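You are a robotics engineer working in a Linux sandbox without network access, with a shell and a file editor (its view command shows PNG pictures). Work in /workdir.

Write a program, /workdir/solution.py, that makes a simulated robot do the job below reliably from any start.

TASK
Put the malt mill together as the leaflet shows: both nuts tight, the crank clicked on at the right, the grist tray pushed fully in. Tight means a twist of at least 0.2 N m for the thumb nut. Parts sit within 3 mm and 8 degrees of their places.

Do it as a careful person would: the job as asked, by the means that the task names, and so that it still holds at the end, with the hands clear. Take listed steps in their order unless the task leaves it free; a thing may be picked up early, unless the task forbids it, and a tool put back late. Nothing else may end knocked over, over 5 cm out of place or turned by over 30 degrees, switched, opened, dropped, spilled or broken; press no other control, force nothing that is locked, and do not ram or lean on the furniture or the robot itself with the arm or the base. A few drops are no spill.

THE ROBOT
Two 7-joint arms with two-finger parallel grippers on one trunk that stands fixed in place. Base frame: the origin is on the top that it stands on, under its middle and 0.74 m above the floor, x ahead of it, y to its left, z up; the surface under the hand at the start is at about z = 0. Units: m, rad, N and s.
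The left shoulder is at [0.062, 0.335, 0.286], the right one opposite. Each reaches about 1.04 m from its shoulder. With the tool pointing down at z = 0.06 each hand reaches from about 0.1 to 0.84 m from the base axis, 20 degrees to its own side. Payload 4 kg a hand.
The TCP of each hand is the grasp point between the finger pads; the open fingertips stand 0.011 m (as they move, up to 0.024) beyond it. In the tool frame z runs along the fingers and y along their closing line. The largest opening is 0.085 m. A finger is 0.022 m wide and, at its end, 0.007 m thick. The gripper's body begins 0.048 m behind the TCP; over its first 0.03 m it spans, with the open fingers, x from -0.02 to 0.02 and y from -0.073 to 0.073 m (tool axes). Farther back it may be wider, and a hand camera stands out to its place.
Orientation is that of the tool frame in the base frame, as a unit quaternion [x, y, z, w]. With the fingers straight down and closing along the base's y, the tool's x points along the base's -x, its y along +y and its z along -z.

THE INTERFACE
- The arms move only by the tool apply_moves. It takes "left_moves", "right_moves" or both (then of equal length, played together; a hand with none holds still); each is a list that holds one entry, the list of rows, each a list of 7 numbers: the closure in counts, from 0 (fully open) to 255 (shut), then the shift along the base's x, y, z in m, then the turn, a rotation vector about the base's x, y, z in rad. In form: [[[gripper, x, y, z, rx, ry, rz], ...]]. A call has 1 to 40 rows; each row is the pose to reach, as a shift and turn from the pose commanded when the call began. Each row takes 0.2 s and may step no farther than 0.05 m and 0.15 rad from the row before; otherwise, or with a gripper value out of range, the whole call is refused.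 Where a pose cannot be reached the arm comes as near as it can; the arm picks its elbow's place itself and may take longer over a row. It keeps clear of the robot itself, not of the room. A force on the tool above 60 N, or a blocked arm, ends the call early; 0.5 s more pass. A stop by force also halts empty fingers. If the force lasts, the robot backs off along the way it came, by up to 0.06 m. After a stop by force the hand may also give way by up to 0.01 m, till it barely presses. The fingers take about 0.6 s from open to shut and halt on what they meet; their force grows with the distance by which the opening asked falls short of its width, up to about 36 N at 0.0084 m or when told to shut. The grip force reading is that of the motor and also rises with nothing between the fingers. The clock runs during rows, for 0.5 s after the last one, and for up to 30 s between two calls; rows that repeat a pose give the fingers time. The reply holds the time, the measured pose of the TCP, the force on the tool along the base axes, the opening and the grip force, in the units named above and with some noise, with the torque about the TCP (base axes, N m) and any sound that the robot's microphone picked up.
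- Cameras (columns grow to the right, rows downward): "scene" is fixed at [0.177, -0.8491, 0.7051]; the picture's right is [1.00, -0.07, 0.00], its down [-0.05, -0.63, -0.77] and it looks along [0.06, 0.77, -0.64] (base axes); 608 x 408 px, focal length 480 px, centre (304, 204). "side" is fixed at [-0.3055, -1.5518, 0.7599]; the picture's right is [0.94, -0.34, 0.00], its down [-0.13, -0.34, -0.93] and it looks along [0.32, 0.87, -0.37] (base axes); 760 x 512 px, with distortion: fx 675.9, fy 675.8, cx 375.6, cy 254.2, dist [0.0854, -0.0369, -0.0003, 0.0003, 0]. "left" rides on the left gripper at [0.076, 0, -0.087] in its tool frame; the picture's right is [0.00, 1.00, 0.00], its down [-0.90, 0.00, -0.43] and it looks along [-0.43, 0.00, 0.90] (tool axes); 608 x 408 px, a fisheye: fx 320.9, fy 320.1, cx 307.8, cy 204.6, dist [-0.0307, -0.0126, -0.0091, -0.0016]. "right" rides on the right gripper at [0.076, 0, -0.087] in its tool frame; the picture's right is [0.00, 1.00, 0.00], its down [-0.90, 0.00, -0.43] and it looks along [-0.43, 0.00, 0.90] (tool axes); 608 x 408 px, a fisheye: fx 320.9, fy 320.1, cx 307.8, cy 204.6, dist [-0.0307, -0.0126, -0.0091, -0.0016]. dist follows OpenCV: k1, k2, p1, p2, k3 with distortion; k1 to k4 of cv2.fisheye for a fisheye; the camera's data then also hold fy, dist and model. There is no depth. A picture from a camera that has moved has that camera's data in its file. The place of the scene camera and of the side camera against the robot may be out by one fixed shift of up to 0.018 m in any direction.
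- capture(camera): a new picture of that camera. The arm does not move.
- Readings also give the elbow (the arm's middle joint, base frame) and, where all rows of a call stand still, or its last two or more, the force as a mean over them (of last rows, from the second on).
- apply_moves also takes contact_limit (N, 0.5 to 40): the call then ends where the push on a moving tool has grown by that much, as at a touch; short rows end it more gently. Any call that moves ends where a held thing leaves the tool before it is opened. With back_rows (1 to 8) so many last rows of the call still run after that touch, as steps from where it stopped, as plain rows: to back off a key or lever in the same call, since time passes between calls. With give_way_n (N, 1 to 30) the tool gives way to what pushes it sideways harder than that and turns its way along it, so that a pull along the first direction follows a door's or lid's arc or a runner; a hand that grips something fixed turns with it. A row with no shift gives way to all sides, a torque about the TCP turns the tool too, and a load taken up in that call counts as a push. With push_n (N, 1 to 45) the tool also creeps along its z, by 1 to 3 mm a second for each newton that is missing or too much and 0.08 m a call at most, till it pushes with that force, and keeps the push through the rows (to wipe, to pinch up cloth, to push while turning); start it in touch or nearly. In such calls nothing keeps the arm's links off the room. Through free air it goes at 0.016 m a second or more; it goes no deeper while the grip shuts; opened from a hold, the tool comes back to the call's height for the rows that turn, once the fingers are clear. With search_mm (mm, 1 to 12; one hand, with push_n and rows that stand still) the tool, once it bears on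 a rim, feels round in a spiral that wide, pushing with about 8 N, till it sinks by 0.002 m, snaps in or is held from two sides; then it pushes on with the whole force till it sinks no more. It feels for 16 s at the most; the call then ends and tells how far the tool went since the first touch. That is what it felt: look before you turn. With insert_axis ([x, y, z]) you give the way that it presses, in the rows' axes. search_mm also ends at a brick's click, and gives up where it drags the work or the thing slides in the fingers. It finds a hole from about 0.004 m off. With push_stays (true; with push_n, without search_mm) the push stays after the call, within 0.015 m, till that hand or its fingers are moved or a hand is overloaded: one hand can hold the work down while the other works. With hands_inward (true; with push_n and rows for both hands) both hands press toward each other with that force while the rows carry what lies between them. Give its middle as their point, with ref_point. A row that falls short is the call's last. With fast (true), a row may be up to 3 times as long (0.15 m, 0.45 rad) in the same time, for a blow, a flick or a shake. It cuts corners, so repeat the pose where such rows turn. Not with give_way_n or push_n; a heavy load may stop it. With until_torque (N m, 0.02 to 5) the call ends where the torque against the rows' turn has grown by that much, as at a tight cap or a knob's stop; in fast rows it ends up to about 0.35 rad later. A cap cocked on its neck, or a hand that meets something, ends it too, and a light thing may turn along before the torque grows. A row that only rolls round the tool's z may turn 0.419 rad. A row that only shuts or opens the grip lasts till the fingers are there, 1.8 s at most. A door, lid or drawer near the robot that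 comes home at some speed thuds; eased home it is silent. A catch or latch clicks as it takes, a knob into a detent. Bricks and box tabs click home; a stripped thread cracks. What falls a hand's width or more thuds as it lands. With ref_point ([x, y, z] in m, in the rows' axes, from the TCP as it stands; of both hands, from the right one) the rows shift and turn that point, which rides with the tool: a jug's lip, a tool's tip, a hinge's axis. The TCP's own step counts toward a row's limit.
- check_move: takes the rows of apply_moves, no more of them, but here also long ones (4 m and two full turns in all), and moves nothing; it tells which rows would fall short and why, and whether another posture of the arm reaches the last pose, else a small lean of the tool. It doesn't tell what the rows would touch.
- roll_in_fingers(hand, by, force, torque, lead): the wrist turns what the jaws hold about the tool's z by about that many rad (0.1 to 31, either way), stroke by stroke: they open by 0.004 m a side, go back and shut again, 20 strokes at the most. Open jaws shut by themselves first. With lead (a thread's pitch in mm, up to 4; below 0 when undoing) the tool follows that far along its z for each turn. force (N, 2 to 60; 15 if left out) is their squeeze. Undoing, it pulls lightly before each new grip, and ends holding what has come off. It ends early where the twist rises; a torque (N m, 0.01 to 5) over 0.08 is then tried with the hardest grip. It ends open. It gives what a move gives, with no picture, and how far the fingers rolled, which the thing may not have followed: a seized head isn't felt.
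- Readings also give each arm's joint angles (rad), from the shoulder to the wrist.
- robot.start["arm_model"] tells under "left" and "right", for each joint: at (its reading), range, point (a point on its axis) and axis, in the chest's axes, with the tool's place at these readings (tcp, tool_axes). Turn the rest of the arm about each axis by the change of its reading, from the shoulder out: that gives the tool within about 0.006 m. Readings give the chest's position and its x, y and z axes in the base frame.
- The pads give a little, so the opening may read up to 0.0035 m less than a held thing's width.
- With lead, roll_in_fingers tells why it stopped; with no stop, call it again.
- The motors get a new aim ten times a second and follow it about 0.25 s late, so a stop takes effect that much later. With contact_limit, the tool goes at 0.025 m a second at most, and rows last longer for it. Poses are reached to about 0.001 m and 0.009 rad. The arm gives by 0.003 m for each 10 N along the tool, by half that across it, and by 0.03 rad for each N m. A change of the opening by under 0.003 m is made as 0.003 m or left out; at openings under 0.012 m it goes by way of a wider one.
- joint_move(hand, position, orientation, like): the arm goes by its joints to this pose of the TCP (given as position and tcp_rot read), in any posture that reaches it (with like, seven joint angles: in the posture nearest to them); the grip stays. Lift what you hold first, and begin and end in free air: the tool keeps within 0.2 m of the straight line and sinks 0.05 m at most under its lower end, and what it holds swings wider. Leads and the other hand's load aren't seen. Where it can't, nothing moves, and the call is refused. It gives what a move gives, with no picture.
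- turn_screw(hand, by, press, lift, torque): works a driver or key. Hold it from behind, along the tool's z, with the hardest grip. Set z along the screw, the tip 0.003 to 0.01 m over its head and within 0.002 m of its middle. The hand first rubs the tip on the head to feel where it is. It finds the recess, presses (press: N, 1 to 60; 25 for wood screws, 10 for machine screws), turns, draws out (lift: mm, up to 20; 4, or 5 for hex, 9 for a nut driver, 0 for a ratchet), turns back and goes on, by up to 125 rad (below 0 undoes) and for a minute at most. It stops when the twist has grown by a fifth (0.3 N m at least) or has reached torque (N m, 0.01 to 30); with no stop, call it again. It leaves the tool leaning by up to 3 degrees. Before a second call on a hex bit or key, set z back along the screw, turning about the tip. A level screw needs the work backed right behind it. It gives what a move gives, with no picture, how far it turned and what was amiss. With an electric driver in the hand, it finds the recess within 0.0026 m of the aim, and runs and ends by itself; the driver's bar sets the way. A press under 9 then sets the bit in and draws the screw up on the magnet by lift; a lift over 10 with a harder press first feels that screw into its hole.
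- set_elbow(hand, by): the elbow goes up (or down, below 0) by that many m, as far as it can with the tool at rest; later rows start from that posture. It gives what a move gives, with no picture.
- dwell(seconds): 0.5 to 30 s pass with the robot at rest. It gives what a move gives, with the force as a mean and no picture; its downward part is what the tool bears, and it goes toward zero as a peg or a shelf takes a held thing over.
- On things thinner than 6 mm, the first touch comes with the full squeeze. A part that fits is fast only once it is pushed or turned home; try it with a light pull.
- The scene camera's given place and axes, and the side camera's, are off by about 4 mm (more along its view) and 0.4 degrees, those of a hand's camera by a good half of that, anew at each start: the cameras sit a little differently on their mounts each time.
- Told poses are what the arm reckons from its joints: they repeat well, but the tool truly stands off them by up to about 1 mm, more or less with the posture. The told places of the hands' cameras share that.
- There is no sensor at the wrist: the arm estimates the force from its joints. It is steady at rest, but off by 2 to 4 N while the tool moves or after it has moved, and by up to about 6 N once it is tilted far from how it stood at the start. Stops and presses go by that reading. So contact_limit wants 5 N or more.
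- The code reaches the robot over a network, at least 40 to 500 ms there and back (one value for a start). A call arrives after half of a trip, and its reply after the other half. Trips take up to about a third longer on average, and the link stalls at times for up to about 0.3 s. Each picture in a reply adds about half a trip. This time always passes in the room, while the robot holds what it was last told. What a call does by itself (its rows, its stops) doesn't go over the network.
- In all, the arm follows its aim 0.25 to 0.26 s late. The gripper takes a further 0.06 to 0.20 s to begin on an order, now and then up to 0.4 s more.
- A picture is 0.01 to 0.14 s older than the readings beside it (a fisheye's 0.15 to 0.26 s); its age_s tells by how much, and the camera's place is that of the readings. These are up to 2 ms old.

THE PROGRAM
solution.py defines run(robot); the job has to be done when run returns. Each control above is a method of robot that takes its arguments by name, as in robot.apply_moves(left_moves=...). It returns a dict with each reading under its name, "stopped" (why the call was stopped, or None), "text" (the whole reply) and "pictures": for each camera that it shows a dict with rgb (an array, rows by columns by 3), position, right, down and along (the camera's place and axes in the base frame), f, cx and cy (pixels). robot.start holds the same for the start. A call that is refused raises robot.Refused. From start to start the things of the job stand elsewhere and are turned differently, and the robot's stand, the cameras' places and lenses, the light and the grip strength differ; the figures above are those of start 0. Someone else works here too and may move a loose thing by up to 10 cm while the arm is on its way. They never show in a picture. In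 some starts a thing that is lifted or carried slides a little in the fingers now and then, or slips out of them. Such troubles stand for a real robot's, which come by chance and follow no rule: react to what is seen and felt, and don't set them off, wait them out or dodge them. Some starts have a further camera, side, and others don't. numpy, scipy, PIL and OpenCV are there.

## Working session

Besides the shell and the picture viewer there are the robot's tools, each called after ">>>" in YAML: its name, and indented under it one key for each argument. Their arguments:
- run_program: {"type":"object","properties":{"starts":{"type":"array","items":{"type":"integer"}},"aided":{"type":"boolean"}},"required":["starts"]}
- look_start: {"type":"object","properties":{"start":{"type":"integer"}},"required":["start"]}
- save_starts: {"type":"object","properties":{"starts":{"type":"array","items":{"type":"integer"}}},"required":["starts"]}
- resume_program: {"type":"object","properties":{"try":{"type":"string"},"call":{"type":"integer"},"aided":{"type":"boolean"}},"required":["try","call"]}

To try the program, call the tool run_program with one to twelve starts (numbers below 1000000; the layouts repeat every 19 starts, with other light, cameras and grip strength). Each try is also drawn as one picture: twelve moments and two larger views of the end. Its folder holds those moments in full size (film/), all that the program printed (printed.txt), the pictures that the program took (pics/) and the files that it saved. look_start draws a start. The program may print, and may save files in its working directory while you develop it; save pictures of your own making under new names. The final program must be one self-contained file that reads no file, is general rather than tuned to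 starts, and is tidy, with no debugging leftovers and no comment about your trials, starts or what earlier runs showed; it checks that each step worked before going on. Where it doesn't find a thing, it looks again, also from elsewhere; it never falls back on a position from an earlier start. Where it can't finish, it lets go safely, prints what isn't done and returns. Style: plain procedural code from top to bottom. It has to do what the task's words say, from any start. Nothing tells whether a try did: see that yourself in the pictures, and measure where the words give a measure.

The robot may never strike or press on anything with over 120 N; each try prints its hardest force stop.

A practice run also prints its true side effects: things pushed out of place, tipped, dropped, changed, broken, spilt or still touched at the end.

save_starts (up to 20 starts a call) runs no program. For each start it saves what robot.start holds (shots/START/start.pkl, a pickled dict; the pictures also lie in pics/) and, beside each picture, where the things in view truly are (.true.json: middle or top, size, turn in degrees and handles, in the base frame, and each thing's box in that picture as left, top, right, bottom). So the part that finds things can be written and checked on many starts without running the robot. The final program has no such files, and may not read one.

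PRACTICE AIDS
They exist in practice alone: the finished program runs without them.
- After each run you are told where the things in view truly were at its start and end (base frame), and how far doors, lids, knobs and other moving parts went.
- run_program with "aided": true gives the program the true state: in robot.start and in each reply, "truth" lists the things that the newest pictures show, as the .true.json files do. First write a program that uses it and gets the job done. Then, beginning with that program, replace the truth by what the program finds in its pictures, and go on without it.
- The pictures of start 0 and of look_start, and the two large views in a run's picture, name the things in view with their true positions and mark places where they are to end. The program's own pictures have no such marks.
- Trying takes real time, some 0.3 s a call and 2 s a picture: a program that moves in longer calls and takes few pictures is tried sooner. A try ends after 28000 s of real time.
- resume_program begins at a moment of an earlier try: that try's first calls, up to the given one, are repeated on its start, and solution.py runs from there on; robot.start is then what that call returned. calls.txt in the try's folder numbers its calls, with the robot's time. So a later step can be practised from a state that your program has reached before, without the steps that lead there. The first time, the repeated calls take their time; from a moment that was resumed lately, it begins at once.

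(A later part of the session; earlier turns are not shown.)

>>> run_program:
  starts: [150,151,152,153,154,155,156,157,158,159,160,161]
  aided: false

```text
start 150: the program ran to its end; ended at 902 s after 391 calls; force stops 0; side effects: none; picture: runs/032_start150/film.png
truly, at the start (base frame, m): fluted roller middle [0.446, -0.291, 0.023], turned 180.0 degrees; crush plate middle [0.265, -0.16, 0.032], turned -90.0 degrees; bearing cap middle [0.258, 0.04, 0.006], turned -18.0 degrees; bearing cap middle [0.412, -0.168, 0.006], turned -8.0 degrees; hopper middle [0.515, 0.263, 0.042], turned 129.0 degrees; finger guard middle [0.178, 0.164, 0.014], turned 160.0 degrees; grist tray middle [0.273, -0.396, 0.02], turned 127.0 degrees; thumb nut middle [0.224, -0.025, 0.007], turned -38.0 degrees; thumb nut middle [0.357, 0.074, 0.007], turned 9.0 degrees; crank middle [0.182, -0.23, 0.011], turned 34.0 degrees; leaflet middle [0.612, -0.043, 0.133], turned -90.0 degrees; drilled pipe middle [0.392, -0.494, 0.017], turned -90.0 degrees; drilled pipe middle [0.392, -0.544, 0.017], turned -90.0 degrees; stop end middle [0.27, -0.495, 0.019], turned -90.0 degrees
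truly, at the end (base frame, m): fluted roller middle [0.397, -0.041, 0.092], turned 180.0 degrees; crush plate middle [0.418, -0.03, 0.096], turned -90.0 degrees; bearing cap middle [0.397, 0.009, 0.104], turned 90.0 degrees; bearing cap middle [0.397, -0.07, 0.104], turned -90.0 degrees; hopper middle [0.418, -0.03, 0.152], turned -90.0 degrees; finger guard middle [0.419, -0.03, 0.188], turned 90.0 degrees; grist tray middle [0.385, -0.03, 0.024], turned -89.0 degrees; thumb nut middle [0.376, -0.07, 0.117], turned -81.0 degrees; thumb nut middle [0.376, 0.01, 0.117], turned -178.0 degrees; crank middle [0.397, -0.117, 0.062], turned 179.0 degrees; stop end middle [0.27, -0.595, 0.019], turned -90.0 degrees; stop end middle [0.27, -0.545, 0.019], turned -90.0 degrees; stop end middle [0.27, -0.495, 0.019], turned -90.0 degrees; drilled pipe middle [0.392, -0.594, 0.017], turned -90.0 degrees; drilled pipe middle [0.392, -0.544, 0.017], turned -90.0 degrees; drilled pipe middle [0.392, -0.494, 0.017], turned -90.0 degrees
The mill is put together.

start 151: the program ran to its end; ended at 900 s after 372 calls; force stops 0; side effects: none; picture: runs/032_start151/film.png
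truly, at the start (base frame, m): fluted roller middle [0.396, -0.341, 0.023], turned 180.0 degrees; crush plate middle [0.215, -0.21, 0.032], turned -90.0 degrees; bearing cap middle [0.17, -0.116, 0.006], turned -74.0 degrees; bearing cap middle [0.353, -0.21, 0.006], turned -14.0 degrees; hopper middle [0.474, 0.253, 0.042], turned 120.0 degrees; finger guard middle [0.296, 0.112, 0.014], turned 102.0 degrees; grist tray middle [0.339, -0.451, 0.02], turned -88.0 degrees; thumb nut middle [0.229, -0.035, 0.007], turned -178.0 degrees; thumb nut middle [0.201, 0.061, 0.007], turned -169.0 degrees; crank middle [0.25, -0.32, 0.011], turned 9.0 degrees; leaflet middle [0.571, -0.103, 0.133], turned -91.0 degrees; drilled pipe middle [0.342, -0.544, 0.017], turned -90.0 degrees; drilled pipe middle [0.342, -0.594, 0.017], turned -90.0 degrees; stop end middle [0.22, -0.545, 0.019], turned -90.0 degrees; drilled pipe middle [0.342, -0.644, 0.017], turned -90.0 degrees; stop end middle [0.22, -0.595, 0.019], turned -90.0 degrees
truly, at the end (base frame, m): fluted roller middle [0.347, -0.091, 0.092], turned 180.0 degrees; crush plate middle [0.368, -0.081, 0.096], turned -90.0 degrees; bearing cap middle [0.347, -0.12, 0.104], turned -90.0 degrees; bearing cap middle [0.347, -0.041, 0.104], turned -90.0 degrees; hopper middle [0.367, -0.081, 0.152], turned -90.0 degrees; finger guard middle [0.367, -0.08, 0.188], turned 90.0 degrees; grist tray middle [0.335, -0.082, 0.024], turned -90.0 degrees; thumb nut middle [0.326, -0.04, 0.117], turned 138.0 degrees; thumb nut middle [0.326, -0.12, 0.117], turned 148.0 degrees; crank middle [0.348, -0.167, 0.062], turned 0.0 degrees; stop end middle [0.22, -0.595, 0.019], turned -90.0 degrees; stop end middle [0.22, -0.645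, 0.019], turned -90.0 degrees; stop end middle [0.22, -0.545, 0.019], turned -90.0 degrees; drilled pipe middle [0.342, -0.594, 0.017], turned -90.0 degrees; drilled pipe middle [0.342, -0.644, 0.017], turned -90.0 degrees; drilled pipe middle [0.342, -0.544, 0.017], turned -90.0 degrees
The mill is put together.

start 152: the program ran to its end; ended at 993 s after 449 calls; force stops 0; side effects: none; picture: runs/032_start152/film.png
truly, at the start (base frame, m): fluted roller middle [0.446, -0.291, 0.023], turned 180.0 degrees; crush plate middle [0.265, -0.16, 0.032], turned -90.0 degrees; bearing cap middle [0.197, -0.031, 0.006], turned -168.0 degrees; bearing cap middle [0.251, 0.018, 0.006], turned 22.0 degrees; hopper middle [0.47, 0.31, 0.042], turned 47.0 degrees; finger guard middle [0.159, 0.21, 0.014], turned -167.0 degrees; grist tray middle [0.298, -0.414, 0.02], turned -94.0 degrees; thumb nut middle [0.271, 0.09, 0.007], turned 48.0 degrees; thumb nut middle [0.381, 0.106, 0.007], turned 142.0 degrees; crank middle [0.431, -0.155, 0.011], turned 18.0 degrees; leaflet middle [0.593, 0.008, 0.133], turned -89.0 degrees; drilled pipe middle [0.392, -0.494, 0.017], turned -90.0 degrees; stop end middle [0.27, -0.495, 0.019], turned -90.0 degrees; drilled pipe middle [0.392, -0.544, 0.017], turned -90.0 degrees
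truly, at the end (base frame, m): fluted roller middle [0.397, -0.04, 0.092], turned 180.0 degrees; crush plate middle [0.418, -0.03, 0.096], turned -90.0 degrees; bearing cap middle [0.397, -0.07, 0.104], turned -90.0 degrees; bearing cap middle [0.397, 0.01, 0.104], turned 90.0 degrees; hopper middle [0.419, -0.03, 0.152], turned -90.0 degrees; finger guard middle [0.419, -0.029, 0.188], turned 90.0 degrees; grist tray middle [0.385, -0.029, 0.024], turned -90.0 degrees; thumb nut middle [0.376, -0.07, 0.117], turned 4.0 degrees; thumb nut middle [0.376, 0.01, 0.117], turned -114.0 degrees; crank middle [0.396, -0.117, 0.062], turned 179.0 degrees; stop end middle [0.27, -0.595, 0.019], turned -90.0 degrees; stop end middle [0.27, -0.545, 0.019], turned -90.0 degrees; stop end middle [0.27, -0.495, 0.019], turned -90.0 degrees; drilled pipe middle [0.392, -0.594, 0.017], turned -90.0 degrees; drilled pipe middle [0.392, -0.544, 0.017], turned -90.0 degrees; drilled pipe middle [0.392, -0.494, 0.017], turned -90.0 degrees
crank: it does not click
The mill is put together.

start 153: the program ran to its end; ended at 1043 s after 416 calls; force stops 0; side effects: none; picture: runs/032_start153/film.png
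truly, at the start (base frame, m): fluted roller middle [0.446, -0.191, 0.023], turned 180.0 degrees; crush plate middle [0.265, -0.06, 0.032], turned -90.0 degrees; bearing cap middle [0.196, -0.03, 0.006], turned 91.0 degrees; bearing cap middle [0.374, 0.226, 0.006], turned -82.0 degrees; hopper middle [0.357, 0.406, 0.042], turned -50.0 degrees; finger guard middle [0.083, 0.179, 0.014], turned 36.0 degrees; grist tray middle [0.375, -0.203, 0.02], turned 5.0 degrees; thumb nut middle [0.311, 0.236, 0.007], turned 88.0 degrees; thumb nut middle [0.266, 0.05, 0.007], turned 137.0 degrees; crank middle [0.243, -0.161, 0.011], turned 9.0 degrees; leaflet middle [0.602, 0.117, 0.133], turned -96.0 degrees; drilled pipe middle [0.392, -0.394, 0.017], turned -90.0 degrees; stop end middle [0.27, -0.395, 0.019], turned -90.0 degrees
truly, at the end (base frame, m): fluted roller middle [0.397, 0.06, 0.092], turned 180.0 degrees; crush plate middle [0.418, 0.07, 0.096], turned 90.0 degrees; bearing cap middle [0.397, 0.03, 0.104], turned 90.0 degrees; bearing cap middle [0.398, 0.109, 0.104], turned 90.0 degrees; hopper middle [0.418, 0.07, 0.152], turned -90.0 degrees; finger guard middle [0.418, 0.071, 0.188], turned -90.0 degrees; grist tray middle [0.385, 0.071, 0.024], turned -90.0 degrees; thumb nut middle [0.376, 0.03, 0.117], turned 40.0 degrees; thumb nut middle [0.376, 0.11, 0.117], turned 94.0 degrees; crank middle [0.397, -0.017, 0.062], turned 1.0 degrees; stop end middle [0.27, -0.495, 0.019], turned -90.0 degrees; stop end middle [0.27, -0.445, 0.019], turned -90.0 degrees; drilled pipe middle [0.392, -0.494, 0.017], turned -90.0 degrees; four-way tee middle [0.431, -0.67, 0.022], turned -90.0 degrees; stop end middle [0.27, -0.395, 0.019], turned -90.0 degrees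; drilled pipe middle [0.392, -0.444, 0.017], turned -90.0 degrees
tray: the fingers did not close on it as they should
The mill is put together.

start 154: the program ran to its end; ended at 834 s after 395 calls; force stops 0; side effects: none; picture: runs/032_start154/film.png
truly, at the start (base frame, m): fluted roller middle [0.446, -0.241, 0.023], turned 180.0 degrees; crush plate middle [0.265, -0.11, 0.032], turned -90.0 degrees; bearing cap middle [0.201, 0.318, 0.006], turned -90.0 degrees; bearing cap middle [0.246, -0.013, 0.006], turned 35.0 degrees; hopper middle [0.558, 0.267, 0.042], turned -107.0 degrees; finger guard middle [0.401, 0.287, 0.014], turned -4.0 degrees; grist tray middle [0.275, -0.331, 0.02], turned -65.0 degrees; thumb nut middle [0.31, 0.153, 0.007], turned 130.0 degrees; thumb nut middle [0.455, 0.136, 0.007], turned -57.0 degrees; crank middle [0.36, -0.166, 0.011], turned -15.0 degrees; leaflet middle [0.626, -0.049, 0.133], turned -93.0 degrees
truly, at the end (base frame, m): fluted roller middle [0.397, 0.01, 0.092], turned 180.0 degrees; crush plate middle [0.418, 0.02, 0.096], turned -90.0 degrees; bearing cap middle [0.397, 0.06, 0.104], turned -89.0 degrees; bearing cap middle [0.397, -0.021, 0.104], turned -90.0 degrees; hopper middle [0.418, 0.019, 0.152], turned 90.0 degrees; finger guard middle [0.418, 0.019, 0.188], turned -90.0 degrees; grist tray middle [0.385, 0.021, 0.024], turned -90.0 degrees; thumb nut middle [0.376, 0.06, 0.117], turned 87.0 degrees; thumb nut middle [0.376, -0.02, 0.117], turned 117.0 degrees; crank middle [0.396, -0.067, 0.062], turned 180.0 degrees; stop end middle [0.27, -0.545, 0.019], turned -90.0 degrees; stop end middle [0.27, -0.495, 0.019], turned -90.0 degrees; drilled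 pipe middle [0.392, -0.544, 0.017], turned -90.0 degrees; stop end middle [0.27, -0.445, 0.019], turned -90.0 degrees; drilled pipe middle [0.392, -0.494, 0.017], turned -90.0 degrees; drilled pipe middle [0.392, -0.444, 0.017], turned -90.0 degrees
The mill is put together.

start 155: the program ran to its end; ended at 1100 s after 495 calls; force stops 0; side effects: none; picture: runs/032_start155/film.png
truly, at the start (base frame, m): fluted roller middle [0.446, -0.191, 0.023], turned 180.0 degrees; crush plate middle [0.265, -0.06, 0.032], turned -90.0 degrees; bearing cap middle [0.238, 0.262, 0.006], turned 134.0 degrees; bearing cap middle [0.37, 0.183, 0.006], turned -63.0 degrees; hopper middle [0.154, 0.153, 0.042], turned 96.0 degrees; finger guard middle [0.343, 0.421, 0.014], turned -50.0 degrees; grist tray middle [0.359, -0.278, 0.02], turned 9.0 degrees; thumb nut middle [0.454, 0.288, 0.007], turned 103.0 degrees; thumb nut middle [0.395, 0.26, 0.007], turned 33.0 degrees; crank middle [0.183, -0.058, 0.011], turned -34.0 degrees; leaflet middle [0.601, 0.015, 0.133], turned -91.0 degrees; drilled pipe middle [0.392, -0.394, 0.017], turned -90.0 degrees; stop end middle [0.27, -0.395, 0.019], turned -90.0 degrees; drilled pipe middle [0.392, -0.444, 0.017], turned -90.0 degrees
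truly, at the end (base frame, m): fluted roller middle [0.397, 0.06, 0.092], turned 180.0 degrees; crush plate middle [0.418, 0.07, 0.096], turned 90.0 degrees; bearing cap middle [0.397, 0.03, 0.104], turned 90.0 degrees; bearing cap middle [0.397, 0.11, 0.104], turned 90.0 degrees; hopper middle [0.418, 0.069, 0.152], turned 89.0 degrees; finger guard middle [0.418, 0.069, 0.188], turned -91.0 degrees; grist tray middle [0.385, 0.069, 0.024], turned -90.0 degrees; thumb nut middle [0.376, 0.11, 0.117], turned 58.0 degrees; thumb nut middle [0.376, 0.03, 0.117], turned -8.0 degrees; crank middle [0.397, -0.017, 0.062], turned 179.0 degrees; stop end middle [0.27, -0.495, 0.019], turned -90.0 degrees; stop end middle [0.27, -0.445, 0.019], turned -90.0 degrees; drilled pipe middle [0.392, -0.494, 0.017], turned -90.0 degrees; four-way tee middle [0.431, -0.67, 0.022], turned -90.0 degrees; stop end middle [0.27, -0.395, 0.019], turned -90.0 degrees; drilled pipe middle [0.392, -0.444, 0.017], turned -90.0 degrees
cap 1: it slipped out of the fingers
cap 1: it slipped out of the fingers
The mill is put together.

start 156: the program ran to its end; ended at 848 s after 367 calls; force stops 0; side effects: none; picture: runs/032_start156/film.png
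truly, at the start (base frame, m): fluted roller middle [0.446, -0.191, 0.023], turned 180.0 degrees; crush plate middle [0.265, -0.06, 0.032], turned -90.0 degrees; bearing cap middle [0.558, 0.366, 0.006], turned -8.0 degrees; bearing cap middle [0.36, -0.038, 0.006], turned 75.0 degrees; hopper middle [0.309, 0.163, 0.042], turned -170.0 degrees; finger guard middle [0.186, 0.432, 0.014], turned -76.0 degrees; grist tray middle [0.119, -0.121, 0.02], turned -175.0 degrees; thumb nut middle [0.215, 0.259, 0.007], turned -90.0 degrees; thumb nut middle [0.157, 0.159, 0.007], turned -87.0 degrees; crank middle [0.34, -0.164, 0.011], turned -22.0 degrees; leaflet middle [0.628, -0.009, 0.133], turned -88.0 degrees
truly, at the end (base frame, m): fluted roller middle [0.397, 0.059, 0.092], turned 180.0 degrees; crush plate middle [0.418, 0.07, 0.096], turned 90.0 degrees; bearing cap middle [0.397, 0.029, 0.104], turned -90.0 degrees; bearing cap middle [0.397, 0.109, 0.104], turned 90.0 degrees; hopper middle [0.418, 0.07, 0.152], turned -90.0 degrees; finger guard middle [0.418, 0.07, 0.188], turned -90.0 degrees; grist tray middle [0.385, 0.07, 0.024], turned -90.0 degrees; thumb nut middle [0.376, 0.03, 0.117], turned -133.0 degrees; thumb nut middle [0.376, 0.11, 0.117], turned 17.0 degrees; crank middle [0.397, -0.017, 0.062], turned 180.0 degrees; stop end middle [0.27, -0.495, 0.019], turned -90.0 degrees; stop end middle [0.27, -0.445, 0.019], turned -90.0 degrees; drilled pipe middle [0.392, -0.494, 0.017], turned -90.0 degrees; four-way tee middle [0.431, -0.67, 0.022], turned -90.0 degrees; stop end middle [0.27, -0.395, 0.019], turned -90.0 degrees; drilled pipe middle [0.392, -0.444, 0.017], turned -90.0 degrees
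The mill is put together.

start 157: the program ran to its end; ended at 829 s after 373 calls; force stops 0; side effects: none; picture: runs/032_start157/film.png
truly, at the start (base frame, m): fluted roller middle [0.446, -0.191, 0.023], turned 180.0 degrees; crush plate middle [0.265, -0.06, 0.032], turned -90.0 degrees; bearing cap middle [0.252, 0.063, 0.006], turned -64.0 degrees; bearing cap middle [0.309, 0.143, 0.006], turned 145.0 degrees; hopper middle [0.423, 0.394, 0.042], turned 118.0 degrees; finger guard middle [0.189, 0.316, 0.014], turned -46.0 degrees; grist tray middle [0.251, -0.206, 0.02], turned 106.0 degrees; thumb nut middle [0.303, 0.245, 0.007], turned 168.0 degrees; thumb nut middle [0.454, 0.174, 0.007], turned 70.0 degrees; crank middle [0.396, -0.046, 0.011], turned 8.0 degrees; drilled pipe middle [0.392, -0.394, 0.017], turned -90.0 degrees; leaflet middle [0.614, 0.128, 0.133], turned -90.0 degrees; stop end middle [0.27, -0.395, 0.019], turned -90.0 degrees; drilled pipe middle [0.392, -0.444, 0.017], turned -90.0 degrees
truly, at the end (base frame, m): fluted roller middle [0.397, 0.06, 0.092], turned -180.0 degrees; crush plate middle [0.418, 0.07, 0.096], turned 90.0 degrees; bearing cap middle [0.397, 0.11, 0.104], turned 90.0 degrees; bearing cap middle [0.397, 0.03, 0.104], turned 90.0 degrees; hopper middle [0.418, 0.07, 0.152], turned -90.0 degrees; finger guard middle [0.419, 0.07, 0.188], turned -90.0 degrees; grist tray middle [0.385, 0.07, 0.024], turned -90.0 degrees; thumb nut middle [0.376, 0.11, 0.117], turned 125.0 degrees; thumb nut middle [0.376, 0.03, 0.117], turned 27.0 degrees; crank middle [0.397, -0.017, 0.062], turned 15.0 degrees; stop end middle [0.27, -0.495, 0.019], turned -90.0 degrees; stop end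 middle [0.27, -0.445, 0.019], turned -90.0 degrees; drilled pipe middle [0.392, -0.494, 0.017], turned -90.0 degrees; four-way tee middle [0.432, -0.67, 0.022], turned -90.0 degrees; stop end middle [0.27, -0.395, 0.019], turned -90.0 degrees; drilled pipe middle [0.392, -0.444, 0.017], turned -90.0 degrees
The mill is put together.

start 158: the program ran to its end; ended at 861 s after 417 calls; force stops 0; side effects: none; picture: runs/032_start158/film.png
truly, at the start (base frame, m): fluted roller middle [0.446, -0.241, 0.023], turned 180.0 degrees; crush plate middle [0.265, -0.11, 0.032], turned -90.0 degrees; bearing cap middle [0.391, -0.129, 0.006], turned -102.0 degrees; bearing cap middle [0.147, 0.088, 0.006], turned 159.0 degrees; hopper middle [0.41, 0.218, 0.042], turned -73.0 degrees; finger guard middle [0.408, 0.375, 0.014], turned -80.0 degrees; grist tray middle [0.359, -0.335, 0.02], turned -15.0 degrees; thumb nut middle [0.311, 0.152, 0.007], turned -134.0 degrees; thumb nut middle [0.302, 0.07, 0.007], turned 68.0 degrees; crank middle [0.241, -0.231, 0.011], turned 1.0 degrees; leaflet middle [0.626, -0.03, 0.133], turned -93.0 degrees; drilled pipe middle [0.392, -0.444, 0.017], turned -90.0 degrees; drilled pipe middle [0.392, -0.494, 0.017], turned -90.0 degrees; stop end middle [0.27, -0.445, 0.019], turned -90.0 degrees; drilled pipe middle [0.392, -0.544, 0.017], turned -90.0 degrees; stop end middle [0.27, -0.495, 0.019], turned -90.0 degrees
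truly, at the end (base frame, m): fluted roller middle [0.397, 0.009, 0.092], turned 180.0 degrees; crush plate middle [0.418, 0.02, 0.096], turned -90.0 degrees; bearing cap middle [0.397, 0.059, 0.104], turned -90.0 degrees; bearing cap middle [0.397, -0.02, 0.104], turned -90.0 degrees; hopper middle [0.419, 0.02, 0.152], turned 90.0 degrees; finger guard middle [0.419, 0.02, 0.188], turned 90.0 degrees; grist tray middle [0.385, 0.021, 0.024], turned -90.0 degrees; thumb nut middle [0.376, -0.02, 0.117], turned -177.0 degrees; thumb nut middle [0.376, 0.06, 0.117], turned 25.0 degrees; crank middle [0.398, -0.067, 0.062], turned 0.0 degrees; stop end middle [0.27, -0.545, 0.019], turned -90.0 degrees; stop end middle [0.27, -0.495, 0.019], turned -90.0 degrees; drilled pipe middle [0.392, -0.544, 0.017], turned -90.0 degrees; stop end middle [0.27, -0.445, 0.019], turned -90.0 degrees; drilled pipe middle [0.392, -0.494, 0.017], turned -90.0 degrees; drilled pipe middle [0.392, -0.444, 0.017], turned -90.0 degrees
guard: the fingers did not close on it as they should
The mill is put together.

start 159: the program ran to its end; ended at 939 s after 425 calls; force stops 0; side effects: none; picture: runs/032_start159/film.png
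truly, at the start (base frame, m): fluted roller middle [0.396, -0.241, 0.023], turned 180.0 degrees; crush plate middle [0.215, -0.11, 0.032], turned -90.0 degrees; bearing cap middle [0.161, 0.303, 0.006], turned -96.0 degrees; bearing cap middle [0.271, 0.142, 0.006], turned -166.0 degrees; hopper middle [0.491, 0.362, 0.042], turned -39.0 degrees; finger guard middle [0.159, 0.027, 0.014], turned -111.0 degrees; grist tray middle [0.174, -0.34, 0.02], turned -175.0 degrees; thumb nut middle [0.415, 0.131, 0.007], turned 142.0 degrees; thumb nut middle [0.339, 0.145, 0.007], turned -142.0 degrees; crank middle [0.313, -0.105, 0.011], turned 36.0 degrees; leaflet middle [0.578, 0.016, 0.133], turned -89.0 degrees
truly, at the end (base frame, m): fluted roller middle [0.347, 0.01, 0.092], turned 180.0 degrees; crush plate middle [0.368, 0.02, 0.096], turned -90.0 degrees; bearing cap middle [0.347, -0.02, 0.104], turned -90.0 degrees; bearing cap middle [0.347, 0.06, 0.104], turned -90.0 degrees; hopper middle [0.368, 0.02, 0.152], turned 90.0 degrees; finger guard middle [0.369, 0.02, 0.188], turned -90.0 degrees; grist tray middle [0.335, 0.021, 0.024], turned -90.0 degrees; thumb nut middle [0.326, -0.02, 0.117], turned -116.0 degrees; thumb nut middle [0.326, 0.06, 0.117], turned 173.0 degrees; crank middle [0.347, -0.067, 0.062], turned 1.0 degrees; stop end middle [0.22, -0.545, 0.019], turned -90.0 degrees; drilled pipe middle [0.342, -0.544, 0.017], turned -90.0 degrees; stop end middle [0.22, -0.495, 0.019], turned -90.0 degrees; drilled pipe middle [0.342, -0.494, 0.017], turned -90.0 degrees; stop end middle [0.22, -0.445, 0.019], turned -90.0 degrees; drilled pipe middle [0.342, -0.444, 0.017], turned -90.0 degrees
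tray: it slipped out of the fingers
The mill is put together.

start 160: the program ran to its end; ended at 875 s after 441 calls; force stops 0; side effects: none; picture: runs/032_start160/film.png
truly, at the start (base frame, m): fluted roller middle [0.346, -0.241, 0.023], turned 180.0 degrees; crush plate middle [0.165, -0.11, 0.032], turned -90.0 degrees; bearing cap middle [0.131, 0.016, 0.006], turned 71.0 degrees; bearing cap middle [0.263, -0.11, 0.006], turned 95.0 degrees; hopper middle [0.285, 0.32, 0.042], turned -179.0 degrees; finger guard middle [0.315, 0.213, 0.014], turned 175.0 degrees; grist tray middle [0.281, -0.366, 0.02], turned -92.0 degrees; thumb nut middle [0.191, 0.164, 0.007], turned 42.0 degrees; thumb nut middle [0.16, 0.078, 0.007], turned -142.0 degrees; crank middle [0.245, -0.218, 0.011], turned -21.0 degrees; leaflet middle [0.514, 0.001, 0.133], turned -91.0 degrees; drilled pipe middle [0.292, -0.444, 0.017], turned -90.0 degrees; drilled pipe middle [0.292, -0.494, 0.017], turned -90.0 degrees; drilled pipe middle [0.292, -0.544, 0.017], turned -90.0 degrees; stop end middle [0.17, -0.445, 0.019], turned -90.0 degrees; stop end middle [0.17, -0.495, 0.019], turned -90.0 degrees
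truly, at the end (base frame, m): fluted roller middle [0.297, 0.01, 0.092], turned 180.0 degrees; crush plate middle [0.318, 0.02, 0.096], turned -90.0 degrees; bearing cap middle [0.297, -0.021, 0.104], turned 90.0 degrees; bearing cap middle [0.297, 0.059, 0.104], turned 90.0 degrees; hopper middle [0.319, 0.02, 0.152], turned -90.0 degrees; finger guard middle [0.318, 0.02, 0.188], turned -90.0 degrees; grist tray middle [0.285, 0.02, 0.024], turned -90.0 degrees; thumb nut middle [0.276, 0.06, 0.117], turned 1.0 degrees; thumb nut middle [0.276, -0.02, 0.117], turned 177.0 degrees; crank middle [0.298, -0.067, 0.062], turned 0.0 degrees; drilled pipe middle [0.292, -0.544, 0.017], turned -90.0 degrees; stop end middle [0.17, -0.545, 0.019], turned -90.0 degrees; drilled pipe middle [0.292, -0.494, 0.017], turned -90.0 degrees; stop end middle [0.17, -0.495, 0.019], turned -90.0 degrees; four-way tee middle [0.331, -0.72, 0.022], turned -90.0 degrees; drilled pipe middle [0.292, -0.444, 0.017], turned -90.0 degrees
crank: the fingers did not close on it as they should
The mill is put together.

start 161: the program ran to its end; ended at 1085 s after 513 calls; force stops 0; side effects: none; picture: runs/032_start161/film.png
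truly, at the start (base frame, m): fluted roller middle [0.446, -0.291, 0.023], turned 180.0 degrees; crush plate middle [0.265, -0.16, 0.032], turned -90.0 degrees; bearing cap middle [0.235, -0.083, 0.006], turned 97.0 degrees; bearing cap middle [0.27, 0.027, 0.006], turned 140.0 degrees; hopper middle [0.535, 0.266, 0.042], turned 122.0 degrees; finger guard middle [0.302, 0.311, 0.014], turned -65.0 degrees; grist tray middle [0.18, -0.355, 0.02], turned 148.0 degrees; thumb nut middle [0.271, 0.14, 0.007], turned 53.0 degrees; thumb nut middle [0.364, 0.093, 0.007], turned 84.0 degrees; crank middle [0.339, -0.22, 0.011], turned -12.0 degrees; leaflet middle [0.608, -0.088, 0.133], turned -86.0 degrees; drilled pipe middle [0.392, -0.494, 0.017], turned -90.0 degrees; stop end middle [0.27, -0.495, 0.019], turned -90.0 degrees; drilled pipe middle [0.392, -0.544, 0.017], turned -90.0 degrees; stop end middle [0.27, -0.545, 0.019], turned -90.0 degrees
truly, at the end (base frame, m): fluted roller middle [0.397, -0.04, 0.092], turned -180.0 degrees; crush plate middle [0.418, -0.03, 0.096], turned -90.0 degrees; bearing cap middle [0.397, 0.01, 0.104], turned -90.0 degrees; bearing cap middle [0.397, -0.07, 0.104], turned -90.0 degrees; hopper middle [0.418, -0.03, 0.152], turned -90.0 degrees; finger guard middle [0.419, -0.03, 0.188], turned -90.0 degrees; grist tray middle [0.385, -0.03, 0.024], turned -90.0 degrees; thumb nut middle [0.376, -0.07, 0.117], turned -138.0 degrees; thumb nut middle [0.376, 0.01, 0.117], turned 34.0 degrees; crank middle [0.397, -0.117, 0.062], turned 161.0 degrees; stop end middle [0.27, -0.595, 0.019], turned -90.0 degrees; stop end middle [0.27, -0.545, 0.019], turned -90.0 degrees; stop end middle [0.27, -0.495, 0.019], turned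 -90.0 degrees; drilled pipe middle [0.392, -0.594, 0.017], turned -90.0 degrees; drilled pipe middle [0.392, -0.544, 0.017], turned -90.0 degrees; drilled pipe middle [0.392, -0.494, 0.017], turned -90.0 degrees
plate: it slipped out of the fingers
cap 1: it slipped out of the fingers
cap 1: it slipped out of the fingers
The mill is put together.
```

```bash
cd /workdir; for k in 150 151 152 153 154 155 156 157 158 159 160 161; do echo "== $k"; grep -E "roll_" runs/032_start$k/log.txt | sed -E 's/p\([^)]*\)//; s/q\[[^]]*\]//' | cut -c1-260; done
```

```text
== 150
    roll_ t454.8 r  F[0.5, 0.4, 1.0] w39.3  {'fingers rolled': 3.351, 'strokes': 3} the twist at the wrist rose to the torque asked for
    roll_ t463.1 r  F[-0.2, -0.9, 0.7] w38.5  {'fingers rolled': 0.995, 'strokes': 1} 
    roll_ t612.0 r  F[-0.8, -0.2, -0.7] w38.7  {'fingers rolled': 3.997, 'strokes': 2} 
    roll_ t629.9 r  F[-0.8, 0.7, 0.5] w38.5  {'fingers rolled': 0.367, 'strokes': 2} the twist at the wrist rose to the torque asked for
    roll_ t637.7 r  F[-0.7, -1.8, 0.5] w38.5  {'fingers rolled': 0.995, 'strokes': 1} 
== 151
    roll_ t476.7 l  F[0.0, -0.2, -0.1] w39.1  {'fingers rolled': 3.351, 'strokes': 3} the twist at the wrist rose to the torque asked for
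    roll_ t493.1 l  F[-0.1, -0.4, -0.1] w38.0  {'fingers rolled': 0.995, 'strokes': 2} 
    roll_ t654.9 l  F[0.0, -1.1, -0.4] w39.1  {'fingers rolled': 3.421, 'strokes': 3} the twist at the wrist rose to the torque asked for
    roll_ t661.5 l  F[0.7, -1.2, -0.5] w38.4  {'fingers rolled': 0.995, 'strokes': 1} 
== 152
    roll_ t438.5 l  F[-0.8, -0.4, 0.0] w39.2  {'fingers rolled': 2.932, 'strokes': 3} the twist at the wrist rose to the torque asked for
    roll_ t446.2 l  F[-1.6, -0.1, 1.2] w38.4  {'fingers rolled': 0.995, 'strokes': 1} 
    roll_ t601.6 l  F[-1.6, -0.6, 0.7] w39.2  {'fingers rolled': 3.351, 'strokes': 3} the twist at the wrist rose to the torque asked for
    roll_ t618.0 l  F[-1.4, 0.0, 2.3] w38.4  {'fingers rolled': 0.995, 'strokes': 2} 
== 153
    roll_ t448.4 l  F[-1.2, 0.1, 1.1] w38.4  {'fingers rolled': 3.787, 'strokes': 3} the twist at the wrist rose to the torque asked for
    roll_ t456.4 l  F[1.9, 1.1, 2.3] w38.0  {'fingers rolled': 0.995, 'strokes': 1} 
    roll_ t650.2 r  F[0.3, 0.7, -0.6] w39.2  {'fingers rolled': 2.932, 'strokes': 3} the twist at the wrist rose to the torque asked for
    roll_ t667.3 r  F[0.2, -0.9, -0.2] w38.0  {'fingers rolled': 0.995, 'strokes': 2} 
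== 154
    roll_ t390.8 r  F[-1.4, -0.8, 0.0] w38.9  {'fingers rolled': 3.997, 'strokes': 2} 
    roll_ t408.2 r  F[-0.8, 0.4, -0.8] w38.2  {'fingers rolled': 0.192, 'strokes': 2} the twist at the wrist rose to the torque asked for
    roll_ t425.4 r  F[-0.3, -0.1, 0.4] w38.2  {'fingers rolled': 0.995, 'strokes': 2} 
    roll_ t577.3 r  F[0.2, 0.3, 0.8] w38.2  {'fingers rolled': 3.351, 'strokes': 3} the twist at the wrist rose to the torque asked for
    roll_ t585.5 r  F[-1.7, 2.2, 0.3] w38.9  {'fingers rolled': 0.995, 'strokes': 1} 
== 155
    roll_ t643.2 l  F[-0.1, 0.0, -0.1] w39.2  {'fingers rolled': 3.351, 'strokes': 3} the twist at the wrist rose to the torque asked for
    roll_ t656.3 l  F[-1.0, -0.1, -1.0] w38.0  {'fingers rolled': 0.017, 'strokes': 2} the twist at the wrist rose to the torque asked for
    roll_ t819.2 l  F[-0.4, 0.2, -0.3] w38.0  {'fingers rolled': 3.351, 'strokes': 3} the twist at the wrist rose to the torque asked for
    roll_ t836.2 l  F[-1.3, 0.5, -1.2] w38.4  {'fingers rolled': 0.995, 'strokes': 2} 
== 156
    roll_ t450.1 r  F[-0.8, -0.1, 0.0] w38.0  {'fingers rolled': 3.368, 'strokes': 3} the twist at the wrist rose to the torque asked for
    roll_ t466.5 r  F[1.0, -0.1, 0.3] w38.0  {'fingers rolled': 0.995, 'strokes': 2} 
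    roll_ t630.3 r  F[-0.4, 0.7, -0.9] w38.0  {'fingers rolled': 3.351, 'strokes': 3} the twist at the wrist rose to the torque asked for
    roll_ t638.1 r  F[-1.9, 0.7, 0.3] w38.0  {'fingers rolled': 0.995, 'strokes': 1} 
== 157
    roll_ t405.3 r  F[1.7, 0.0, -1.0] w38.9  {'fingers rolled': 3.997, 'strokes': 2} 
    roll_ t422.8 r  F[1.8, 0.8, -1.9] w37.9  {'fingers rolled': 0.192, 'strokes': 2} the twist at the wrist rose to the torque asked for
    roll_ t438.9 r  F[5.1, 0.0, -1.9] w37.7  {'fingers rolled': 0.995, 'strokes': 2} 
    roll_ t590.0 r  F[3.0, 0.7, -1.0] w39.1  {'fingers rolled': 3.368, 'strokes': 3} the twist at the wrist rose to the torque asked for
    roll_ t606.5 r  F[2.8, 0.1, -2.7] w38.4  {'fingers rolled': 0.995, 'strokes': 2} 
== 158
    roll_ t391.2 r  F[-1.7, -0.2, -1.8] w39.2  {'fingers rolled': 3.351, 'strokes': 3} the twist at the wrist rose to the torque asked for
    roll_ t398.8 r  F[-1.7, 1.8, -0.7] w38.3  {'fingers rolled': 0.995, 'strokes': 1} 
    roll_ t552.6 r  F[-1.2, -0.3, -0.8] w39.2  {'fingers rolled': 3.351, 'strokes': 3} the twist at the wrist rose to the torque asked for
    roll_ t560.2 r  F[-0.6, -1.3, -1.3] w38.3  {'fingers rolled': 0.995, 'strokes': 1} 
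== 159
    roll_ t458.3 r  F[-0.5, -0.4, 0.1] w38.0  {'fingers rolled': 2.932, 'strokes': 3} the twist at the wrist rose to the torque asked for
    roll_ t471.2 r  F[-0.8, -0.6, 0.9] w38.4  {'fingers rolled': 0.017, 'strokes': 2} the twist at the wrist rose to the torque asked for
    roll_ t621.8 r  F[-0.9, -1.3, -0.5] w39.2  {'fingers rolled': 2.932, 'strokes': 3} the twist at the wrist rose to the torque asked for
    roll_ t634.7 r  F[-0.3, 0.4, -0.1] w38.0  {'fingers rolled': 0.035, 'strokes': 2} the twist at the wrist rose to the torque asked for
== 160
    roll_ t377.0 r  F[-1.1, -0.1, 1.9] w39.2  {'fingers rolled': 3.351, 'strokes': 3} the twist at the wrist rose to the torque asked for
    roll_ t385.5 r  F[-0.4, 2.6, 2.2] w37.5  {'fingers rolled': 0.995, 'strokes': 1} 
    roll_ t522.6 r  F[-1.9, 0.4, 2.5] w39.2  {'fingers rolled': 3.997, 'strokes': 2} 
    roll_ t539.2 r  F[-0.1, 0.2, 3.2] w38.9  {'fingers rolled': 0.017, 'strokes': 2} the twist at the wrist rose to the torque asked for
    roll_ t547.1 r  F[-1.6, 0.2, 5.3] w39.2  {'fingers rolled': 0.995, 'strokes': 1} 
== 161
    roll_ t694.4 r  F[-0.7, 0.2, 0.1] w39.1  {'fingers rolled': 2.932, 'strokes': 3} the twist at the wrist rose to the torque asked for
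    roll_ t710.6 r  F[0.3, 1.5, -0.4] w38.4  {'fingers rolled': 0.995, 'strokes': 2} 
    roll_ t865.2 r  F[-0.6, -0.3, 0.1] w38.0  {'fingers rolled': 3.351, 'strokes': 3} the twist at the wrist rose to the torque asked for
    roll_ t881.1 r  F[-1.6, 0.0, -0.7] w38.4  {'fingers rolled': 0.995, 'strokes': 2} 
```

```bash
cd /workdir; awk '/persist.*click_on/{f=1} f' runs/032_start152/log.txt | cut -c1-260 | head -70; ls runs/032_start152
```

```text
persist t712.2 click_on crank
  take t712.2 crank
  choose crank of 6 cpu 1.2 checks 2 ('right', 'lean', 11, 11, 'to', '(397.9,-85.3,91.5)', 0)
  pick t712.2 crank right cost 0.4 w21
    fit crank v[40] b0.50 d(-0.2,0.5,0.0) r(0.0,0.0,-0.3) at(391.4,-134.2,10.9)
    apply t727.1 r p(462.2,-160.2,32.9) F[3.0, 0.9, 0.4] w38.4 q[ 0.3  0.7  0.1  1.9 -0.4  0.6 -1.1] {} 
    width 0.022 grip 30.3
  bring t729.9 right
    fit crank v[41] m0.49 d(-0.0,0.5,0.2) r(-0.8,0.5,0.2) at(396.6,-117.9,91.0)
    fit frame v[41] b0.55 d(-1.6,0.2,0.0) r(0.0,0.0,-0.1) at(396.3,-30.1,0.0)
    apply t739.1 r p(457.8,-131.8,114.0) F[2.7, -0.8, -1.9] w22.0 q[ 0.5  0.5  0.2  1.9 -0.5  0.7 -1.5] {} touch
    apply t741.1 r p(458.5,-130.7,113.9) F[2.3, -4.5, -2.0] w22.0 q[ 0.5  0.5  0.2  1.9 -0.5  0.7 -1.5] {} touch
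    apply t743.1 r p(458.1,-129.7,113.8) F[1.9, -5.6, -0.8] w22.0 q[ 0.5  0.5  0.2  1.9 -0.4  0.7 -1.5] {} touch
    apply t745.6 r p(458.5,-121.3,113.2) F[-0.6, -5.9, -0.5] w22.4 q[ 0.5  0.5  0.2  1.9 -0.4  0.7 -1.6] {} touch
    apply t748.3 r p(459.2,-154.0,113.2) F[1.9, 0.1, -0.5] w22.0 q[ 0.5  0.5  0.2  1.9 -0.4  0.7 -1.5] {} 
PRINT crank: it does not click
  free_hand t748.3
  put_aside t748.3 right
  set_down t748.3 right
  bring t748.3 right
    fit crank v[42] m0.31 d(2.9,-0.4,-0.4) r(-0.6,5.6,-0.4) at(189.9,55.3,36.9)
    fit frame v[42] b0.56 d(-1.7,0.3,-0.1) r(0.0,0.0,-0.1) at(396.2,-29.9,-0.1)
    fit crank v[43] m0.36 d(3.2,0.0,-2.2) r(-1.0,-1.5,-0.8) at(187.6,57.9,44.1)
    fit frame v[43] b0.53 d(-2.1,-0.1,-0.3) r(0.0,0.0,-0.1) at(395.8,-30.3,-0.3)
    fit crank v[44] m0.48 d(3.1,-0.2,1.4) r(0.3,-6.6,-0.1) at(188.1,60.9,42.7)
    fit frame v[44] b0.54 d(-1.7,0.1,-0.2) r(0.0,0.0,-0.1) at(396.2,-30.1,-0.2)
    apply t765.2 r p(248.7,25.0,33.7) F[2.4, -0.1, -0.3] w22.0 q[ 1.1  0.6  0.1  2.2 -0.5  0.2 -2.2] {} touch
  release t765.2 right
  find_again t768.7 crank
    suspects [45, 46, 47, 48, 49, 50] ['(220,30,11)', '(223,65,11)', '(398,-30,154)']
    closely [51, 52, 53] (220,30,11) 0.48 ('(220,30,11)', 0) cpu 6
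    truth []
  take t829.5 crank
  choose crank of 6 cpu 1.8 checks 2 ('right', 'lean', 11, 11, 'to', '(397.9,-85.3,91.5)', 0)
  pick t846.3 crank right cost 0.0 w21
    fit crank v[54] b0.46 d(-1.7,0.2,0.0) r(0.0,0.0,0.1) at(188.9,61.9,10.9)
    apply t861.5 r p(249.0,15.2,29.3) F[2.8, -0.3, -0.9] w38.4 q[ 0.8  0.6 -0.3  2.2  0.5  0.2  0.1] {} 
    width 0.022 grip 29.8
  bring t864.5 right
    fit crank v[55] m0.53 d(0.3,-1.0,0.1) r(-0.2,0.6,-0.3) at(396.5,-117.1,91.5)
    fit frame v[55] b0.44 d(-1.6,0.5,-0.0) r(0.0,0.0,-0.0) at(396.2,-29.7,-0.0)
    apply t877.4 r p(457.6,-131.7,109.6) F[2.3, -1.7, -1.9] w22.0 q[-0.1  0.6 -0.6  1.9  0.3  0.7  0.9] {} touch
    apply t879.3 r p(457.9,-129.7,108.8) F[2.5, -5.1, -3.1] w22.0 q[-0.1  0.6 -0.6  1.9  0.3  0.7  0.9] {'heard': 'snap'} touch
  release t879.3 right
persist t883.0 let_hang crank
    fit crank v[56] b0.10 d(-0.1,1.5,-1.9) r(0.0,0.6,0.0) at(396.0,-83.7,91.6)
    fit crank v[56] b0.10 d(0.0,-0.1,-1.5) r(-0.0,-0.8,0.0) at(396.3,-85.3,91.5)
    fit crank v[56] b0.09 d(0.9,-2.5,0.3) r(0.0,0.5,0.0) at(398.2,-87.7,90.6)
    fit crank v[56] b0.15 d(0.5,-0.8,-0.4) r(-0.0,-1.4,-0.0) at(397.5,-86.1,91.0)
    fit crank v[56] b0.11 d(-0.1,0.7,-1.7) r(-0.0,-0.8,-0.0) at(396.2,-84.5,91.6)
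    fit crank v[56] b0.22 d(0.1,0.1,-2.4) r(-0.0,4.1,-0.0) at(395.4,-85.1,91.4)
    fit crank v[56] b0.39 d(-0.1,-2.3,-1.8) r(-0.0,0.9,0.0) at(396.0,-87.6,91.6)
    fit crank v[56] b0.39 d(-0.1,-2.3,-1.8) r(0.0,-4.7,0.0) at(396.0,-87.6,91.6)
    fit crank v[56] b0.14 d(-0.2,0.7,-1.6) r(0.0,0.7,-0.0) at(396.3,-84.6,91.7)
    fit crank v[56] b0.18 d(0.1,-0.5,-1.3) r(-0.0,0.5,-0.0) at(396.5,-85.7,91.4)
    fit crank v[56] b0.22 d(-0.1,0.2,-1.7) r(-0.0,-1.0,0.0) at(396.2,-85.1,91.6)
    fit crank v[56] b0.09 d(0.2,-0.0,-1.3) r(-0.0,-0.2,0.0) at(396.6,-85.3,91.3)
    fit crank v[56] b0.09 d(0.1,-1.0,-1.5) r(0.0,-2.0,-0.0) at(396.3,-86.3,91.4)
persist t892.6 slide_in tray
  take t892.6 tray
  choose tray of 1 cpu 1.4 checks 0 None
  choose tray of 288 cpu 2.0 checks 2 ('right', 'lean', 11, 11, 'to', '(232.2,30.0,0.0)', 0)
  pick t892.6 tray right cost 0.3 w58
    fit tray v[57] b0.49 d(-0.5,1.1,0.0) r(0.0,0.0,0.3) at(308.5,-414.4,0.0)
    apply t908.3 r p(310.1,-415.0,37.4) F[2.1, -0.3, -1.1] w76.4 q[-0.3  0.6 -0.1  2.3  0.2  0.5  0. ] {} 
    width 0.0588 grip 29.7
  set_down t911.9 right
  bring t911.9 right
    fit tray v[58] m0.56 d(-0.2,0.1,1.8) r(0.2,-0.8,-0.2) at(230.7,29.7,28.0)
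    fit frame v[58] b0.00 d(0.0,0.0,0.0) r(0.0,0.0,0.0) at(397.9,-30.3,-0.0)
calls.txt
film
film.png
log.txt
pics
printed.txt
solution.py
views.pkl
```

View /workdir/runs/032_start161/film.png

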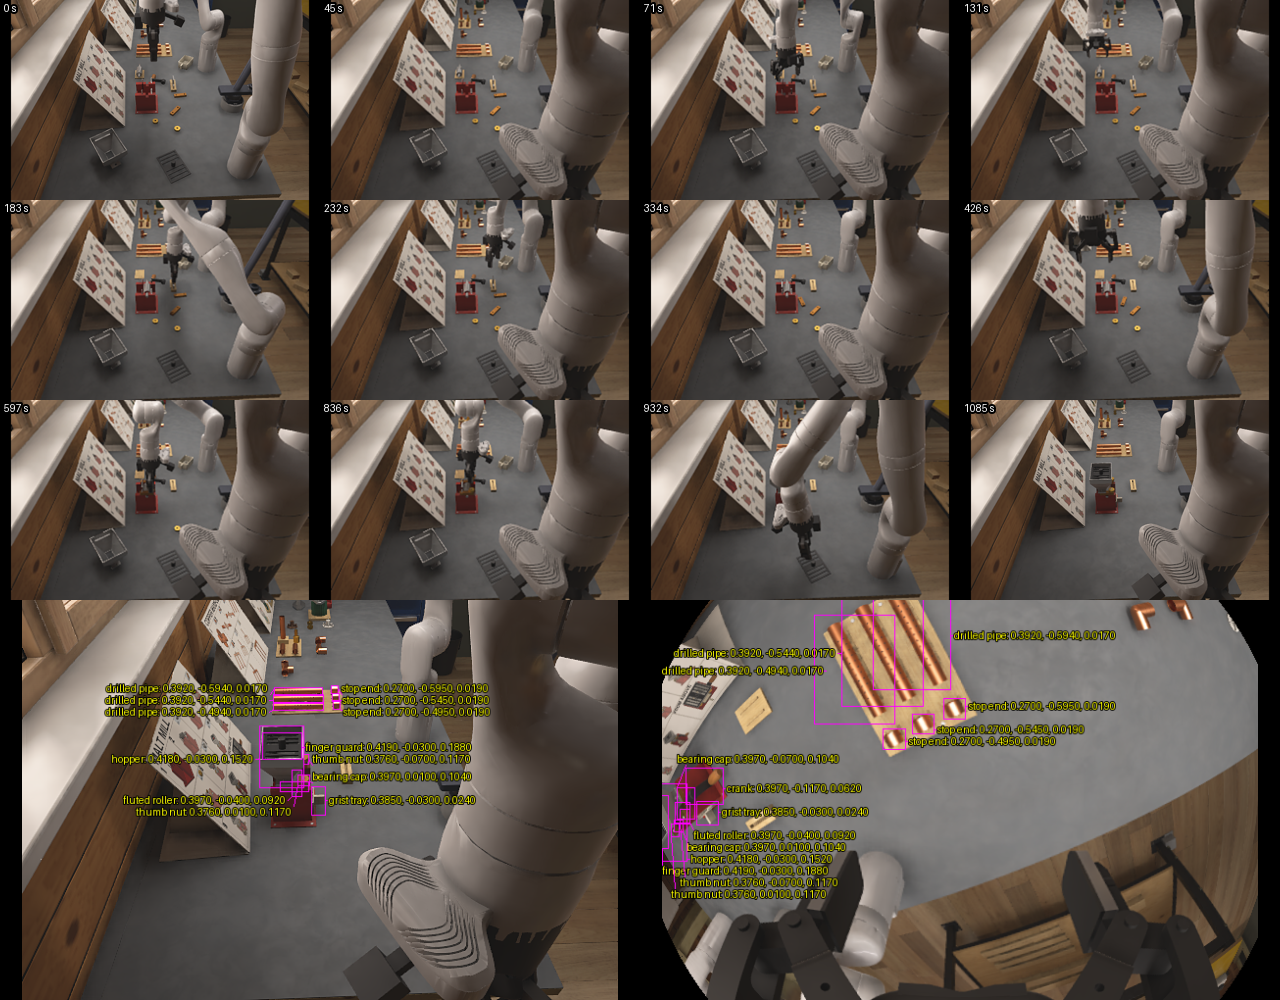

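```bash
cd /workdir; for k in 153 158 160; do echo "== $k"; grep -B5 -A9 "PRINT.*did not close" runs/032_start$k/log.txt | cut -c1-200; done; echo == 139; grep -B14 "PRINT.*does not click" runs/031_start139/log.txt | cut -c1-200; echo; grep -h "pick.*crank" runs/03[12]_start*/log.txt | awk '{print $5,$6,$7}' | sort | uniq -c
```

```text
== 153
  take t871.6 tray
  choose tray of 1 cpu 2.2 checks 2 ('right', 'lean', 0, 0, 'to', '(370.1,70.6,10.0)', 0)
  pick t871.6 tray right cost 0.0 w8
    fit tray v[44] b0.49 d(-0.0,0.1,0.0) r(0.0,0.0,-0.2) at(374.8,-188.8,0.0)
    apply t886.9 r p(379.9,-246.5,38.3) F[-0.2, -0.3, 0.3] w28.4 q[ 0.3  0.6  0.1  2.2 -0.1  0.4 -1.6] {} 
PRINT tray: the fingers did not close on it as they should
  free_hand t888.5
  find_again t892.2 tray
    suspects [45, 46, 47, 48, 49, 50] ['(333,-125,20)', '(331,-77,20)', '(397,71,154)', '(276,-83,29)']
    closely [51, 52, 53] (333,-125,20) 0.61 ('(333,-127,20)', 0) cpu 9
    truth []
  take t963.7 tray
  choose tray of 1 cpu 1.4 checks 2 ('left', 'lean', 0, 0, 'to', '(370.1,70.6,10.0)', 0)
  pick t963.7 tray left cost 0.0 w8
    fit tray v[54] b0.54 d(-0.2,0.1,0.0) r(0.0,0.0,-0.0) at(332.1,-114.4,0.0)
== 158
  take t594.5 guard
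  choose guard of 2 cpu 1.4 checks 2 ('left', 'lean', 0, 0, 'to', '(418.2,19.5,174.0)', 0)
  pick t605.2 guard left cost 0.0 w16
    fit guard v[38] b0.52 d(-0.1,-0.1,0.0) r(0.0,0.0,0.1) at(408.6,374.5,0.0)
    apply t616.1 l p(409.5,374.7,35.4) F[-2.4, -0.4, 0.8] w37.6 q[ 0.   0.6  0.2  2.2 -0.4  0.4 -1.3] {} 
PRINT guard: the fingers did not close on it as they should
  free_hand t617.3
  find_again t620.2 guard
    suspects [39, 40, 41, 42, 43, 44] ['(343,385,14)', '(345,321,27)', '(397,20,154)', '(345,358,25)']
    closely [45, 46, 47] (343,385,14) 0.5 ('(343,385,14)', 0) cpu 10
    truth []
  take t690.9 guard
  choose guard of 2 cpu 1.3 checks 2 ('left', 'lean', 0, 0, 'to', '(418.2,19.5,174.0)', 0)
  pick t690.9 guard left cost 0.0 w16
    fit guard v[48] b0.53 d(0.4,0.1,0.0) r(0.0,0.0,0.1) at(343.3,385.2,0.0)
== 160
  take t610.2 crank
  choose crank of 6 cpu 2.4 checks 5 ('right', 'lean', 11, 0, 'to', '(297.0,-35.4,91.5)', 11)
  pick t620.3 crank right cost 0.2 w21
    fit crank v[40] b0.43 d(0.1,0.1,0.0) r(0.0,0.0,-0.3) at(228.8,-177.6,10.9)
    apply t632.7 r p(272.7,-239.9,29.3) F[-1.6, -0.9, 1.8] w38.9 q[-0.1  0.6 -0.4  2.4  0.3  0.4  0.6] {} 
PRINT crank: the fingers did not close on it as they should
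  free_hand t634.2
  find_again t637.0 crank
    suspects [41, 42, 43, 44, 45, 46] ['(183,-207,11)', '(297,20,154)', '(404,30,11)']
    closely [47, 48, 49] (183,-207,11) 0.41 ('(175,-209,11)', 0) cpu 5
    truth []
  take t686.9 crank
  choose crank of 6 cpu 0.9 checks 2 ('left', 'lean', 11, 0, 'to', '(297.0,-35.4,91.5)', 11)
  pick t686.9 crank left cost 0.2 w21
    fit crank v[50] b0.41 d(-0.4,0.0,0.0) r(0.0,0.0,0.1) at(174.2,-166.0,10.9)
== 139
  take t671.2 crank
  choose crank of 6 cpu 1.5 checks 2 ('left', 'lean', 11, 0, 'to', '(396.4,-34.8,91.5)', 11)
  pick t671.2 crank left cost 0.2 w21
    fit crank v[41] b0.55 d(-0.6,1.7,0.0) r(0.0,0.0,-0.3) at(209.7,-199.9,10.9)
    apply t686.8 l p(274.3,-240.5,29.3) F[1.1, -0.1, 1.3] w38.3 q[ 0.9  1.1 -0.4  1.1  0.2  1.1  0.3] {} 
    width 0.0215 grip 42.2
  bring t689.7 left
    fit crank v[42] b0.39 d(-0.7,0.3,-0.5) r(-0.5,-1.4,-0.4) at(396.3,-66.7,92.1)
    fit frame v[42] b0.56 d(0.2,-0.5,-0.0) r(0.0,0.0,-0.1) at(396.6,19.7,-0.0)
    apply t697.2 l p(454.6,-79.3,124.2) F[0.9, -2.5, -0.8] w21.5 q[ 0.6  0.8 -0.4  1.3  0.3  1.   0.6] {} touch
    apply t699.0 l p(454.4,-77.7,126.5) F[1.6, -1.2, -1.4] w21.5 q[ 0.6  0.8 -0.4  1.4  0.3  1.   0.6] {} touch
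    apply t700.9 l p(453.9,-76.1,129.6) F[1.4, -1.7, -2.0] w22.0 q[ 0.6  0.7 -0.4  1.4  0.3  0.9  0.6] {} touch
    apply t703.0 l p(453.2,-75.2,132.2) F[0.8, -2.3, -2.1] w22.0 q[ 0.5  0.7 -0.4  1.5  0.3  0.9  0.6] {} touch
    apply t705.6 l p(453.5,-109.3,132.2) F[1.5, 1.5, 0.4] w22.0 q[ 0.6  0.8 -0.4  1.4  0.3  0.9  0.5] {} 
PRINT crank: it does not click

     18 cost 0.0 w21
      8 cost 0.2 w21
      1 cost 0.4 w21
```

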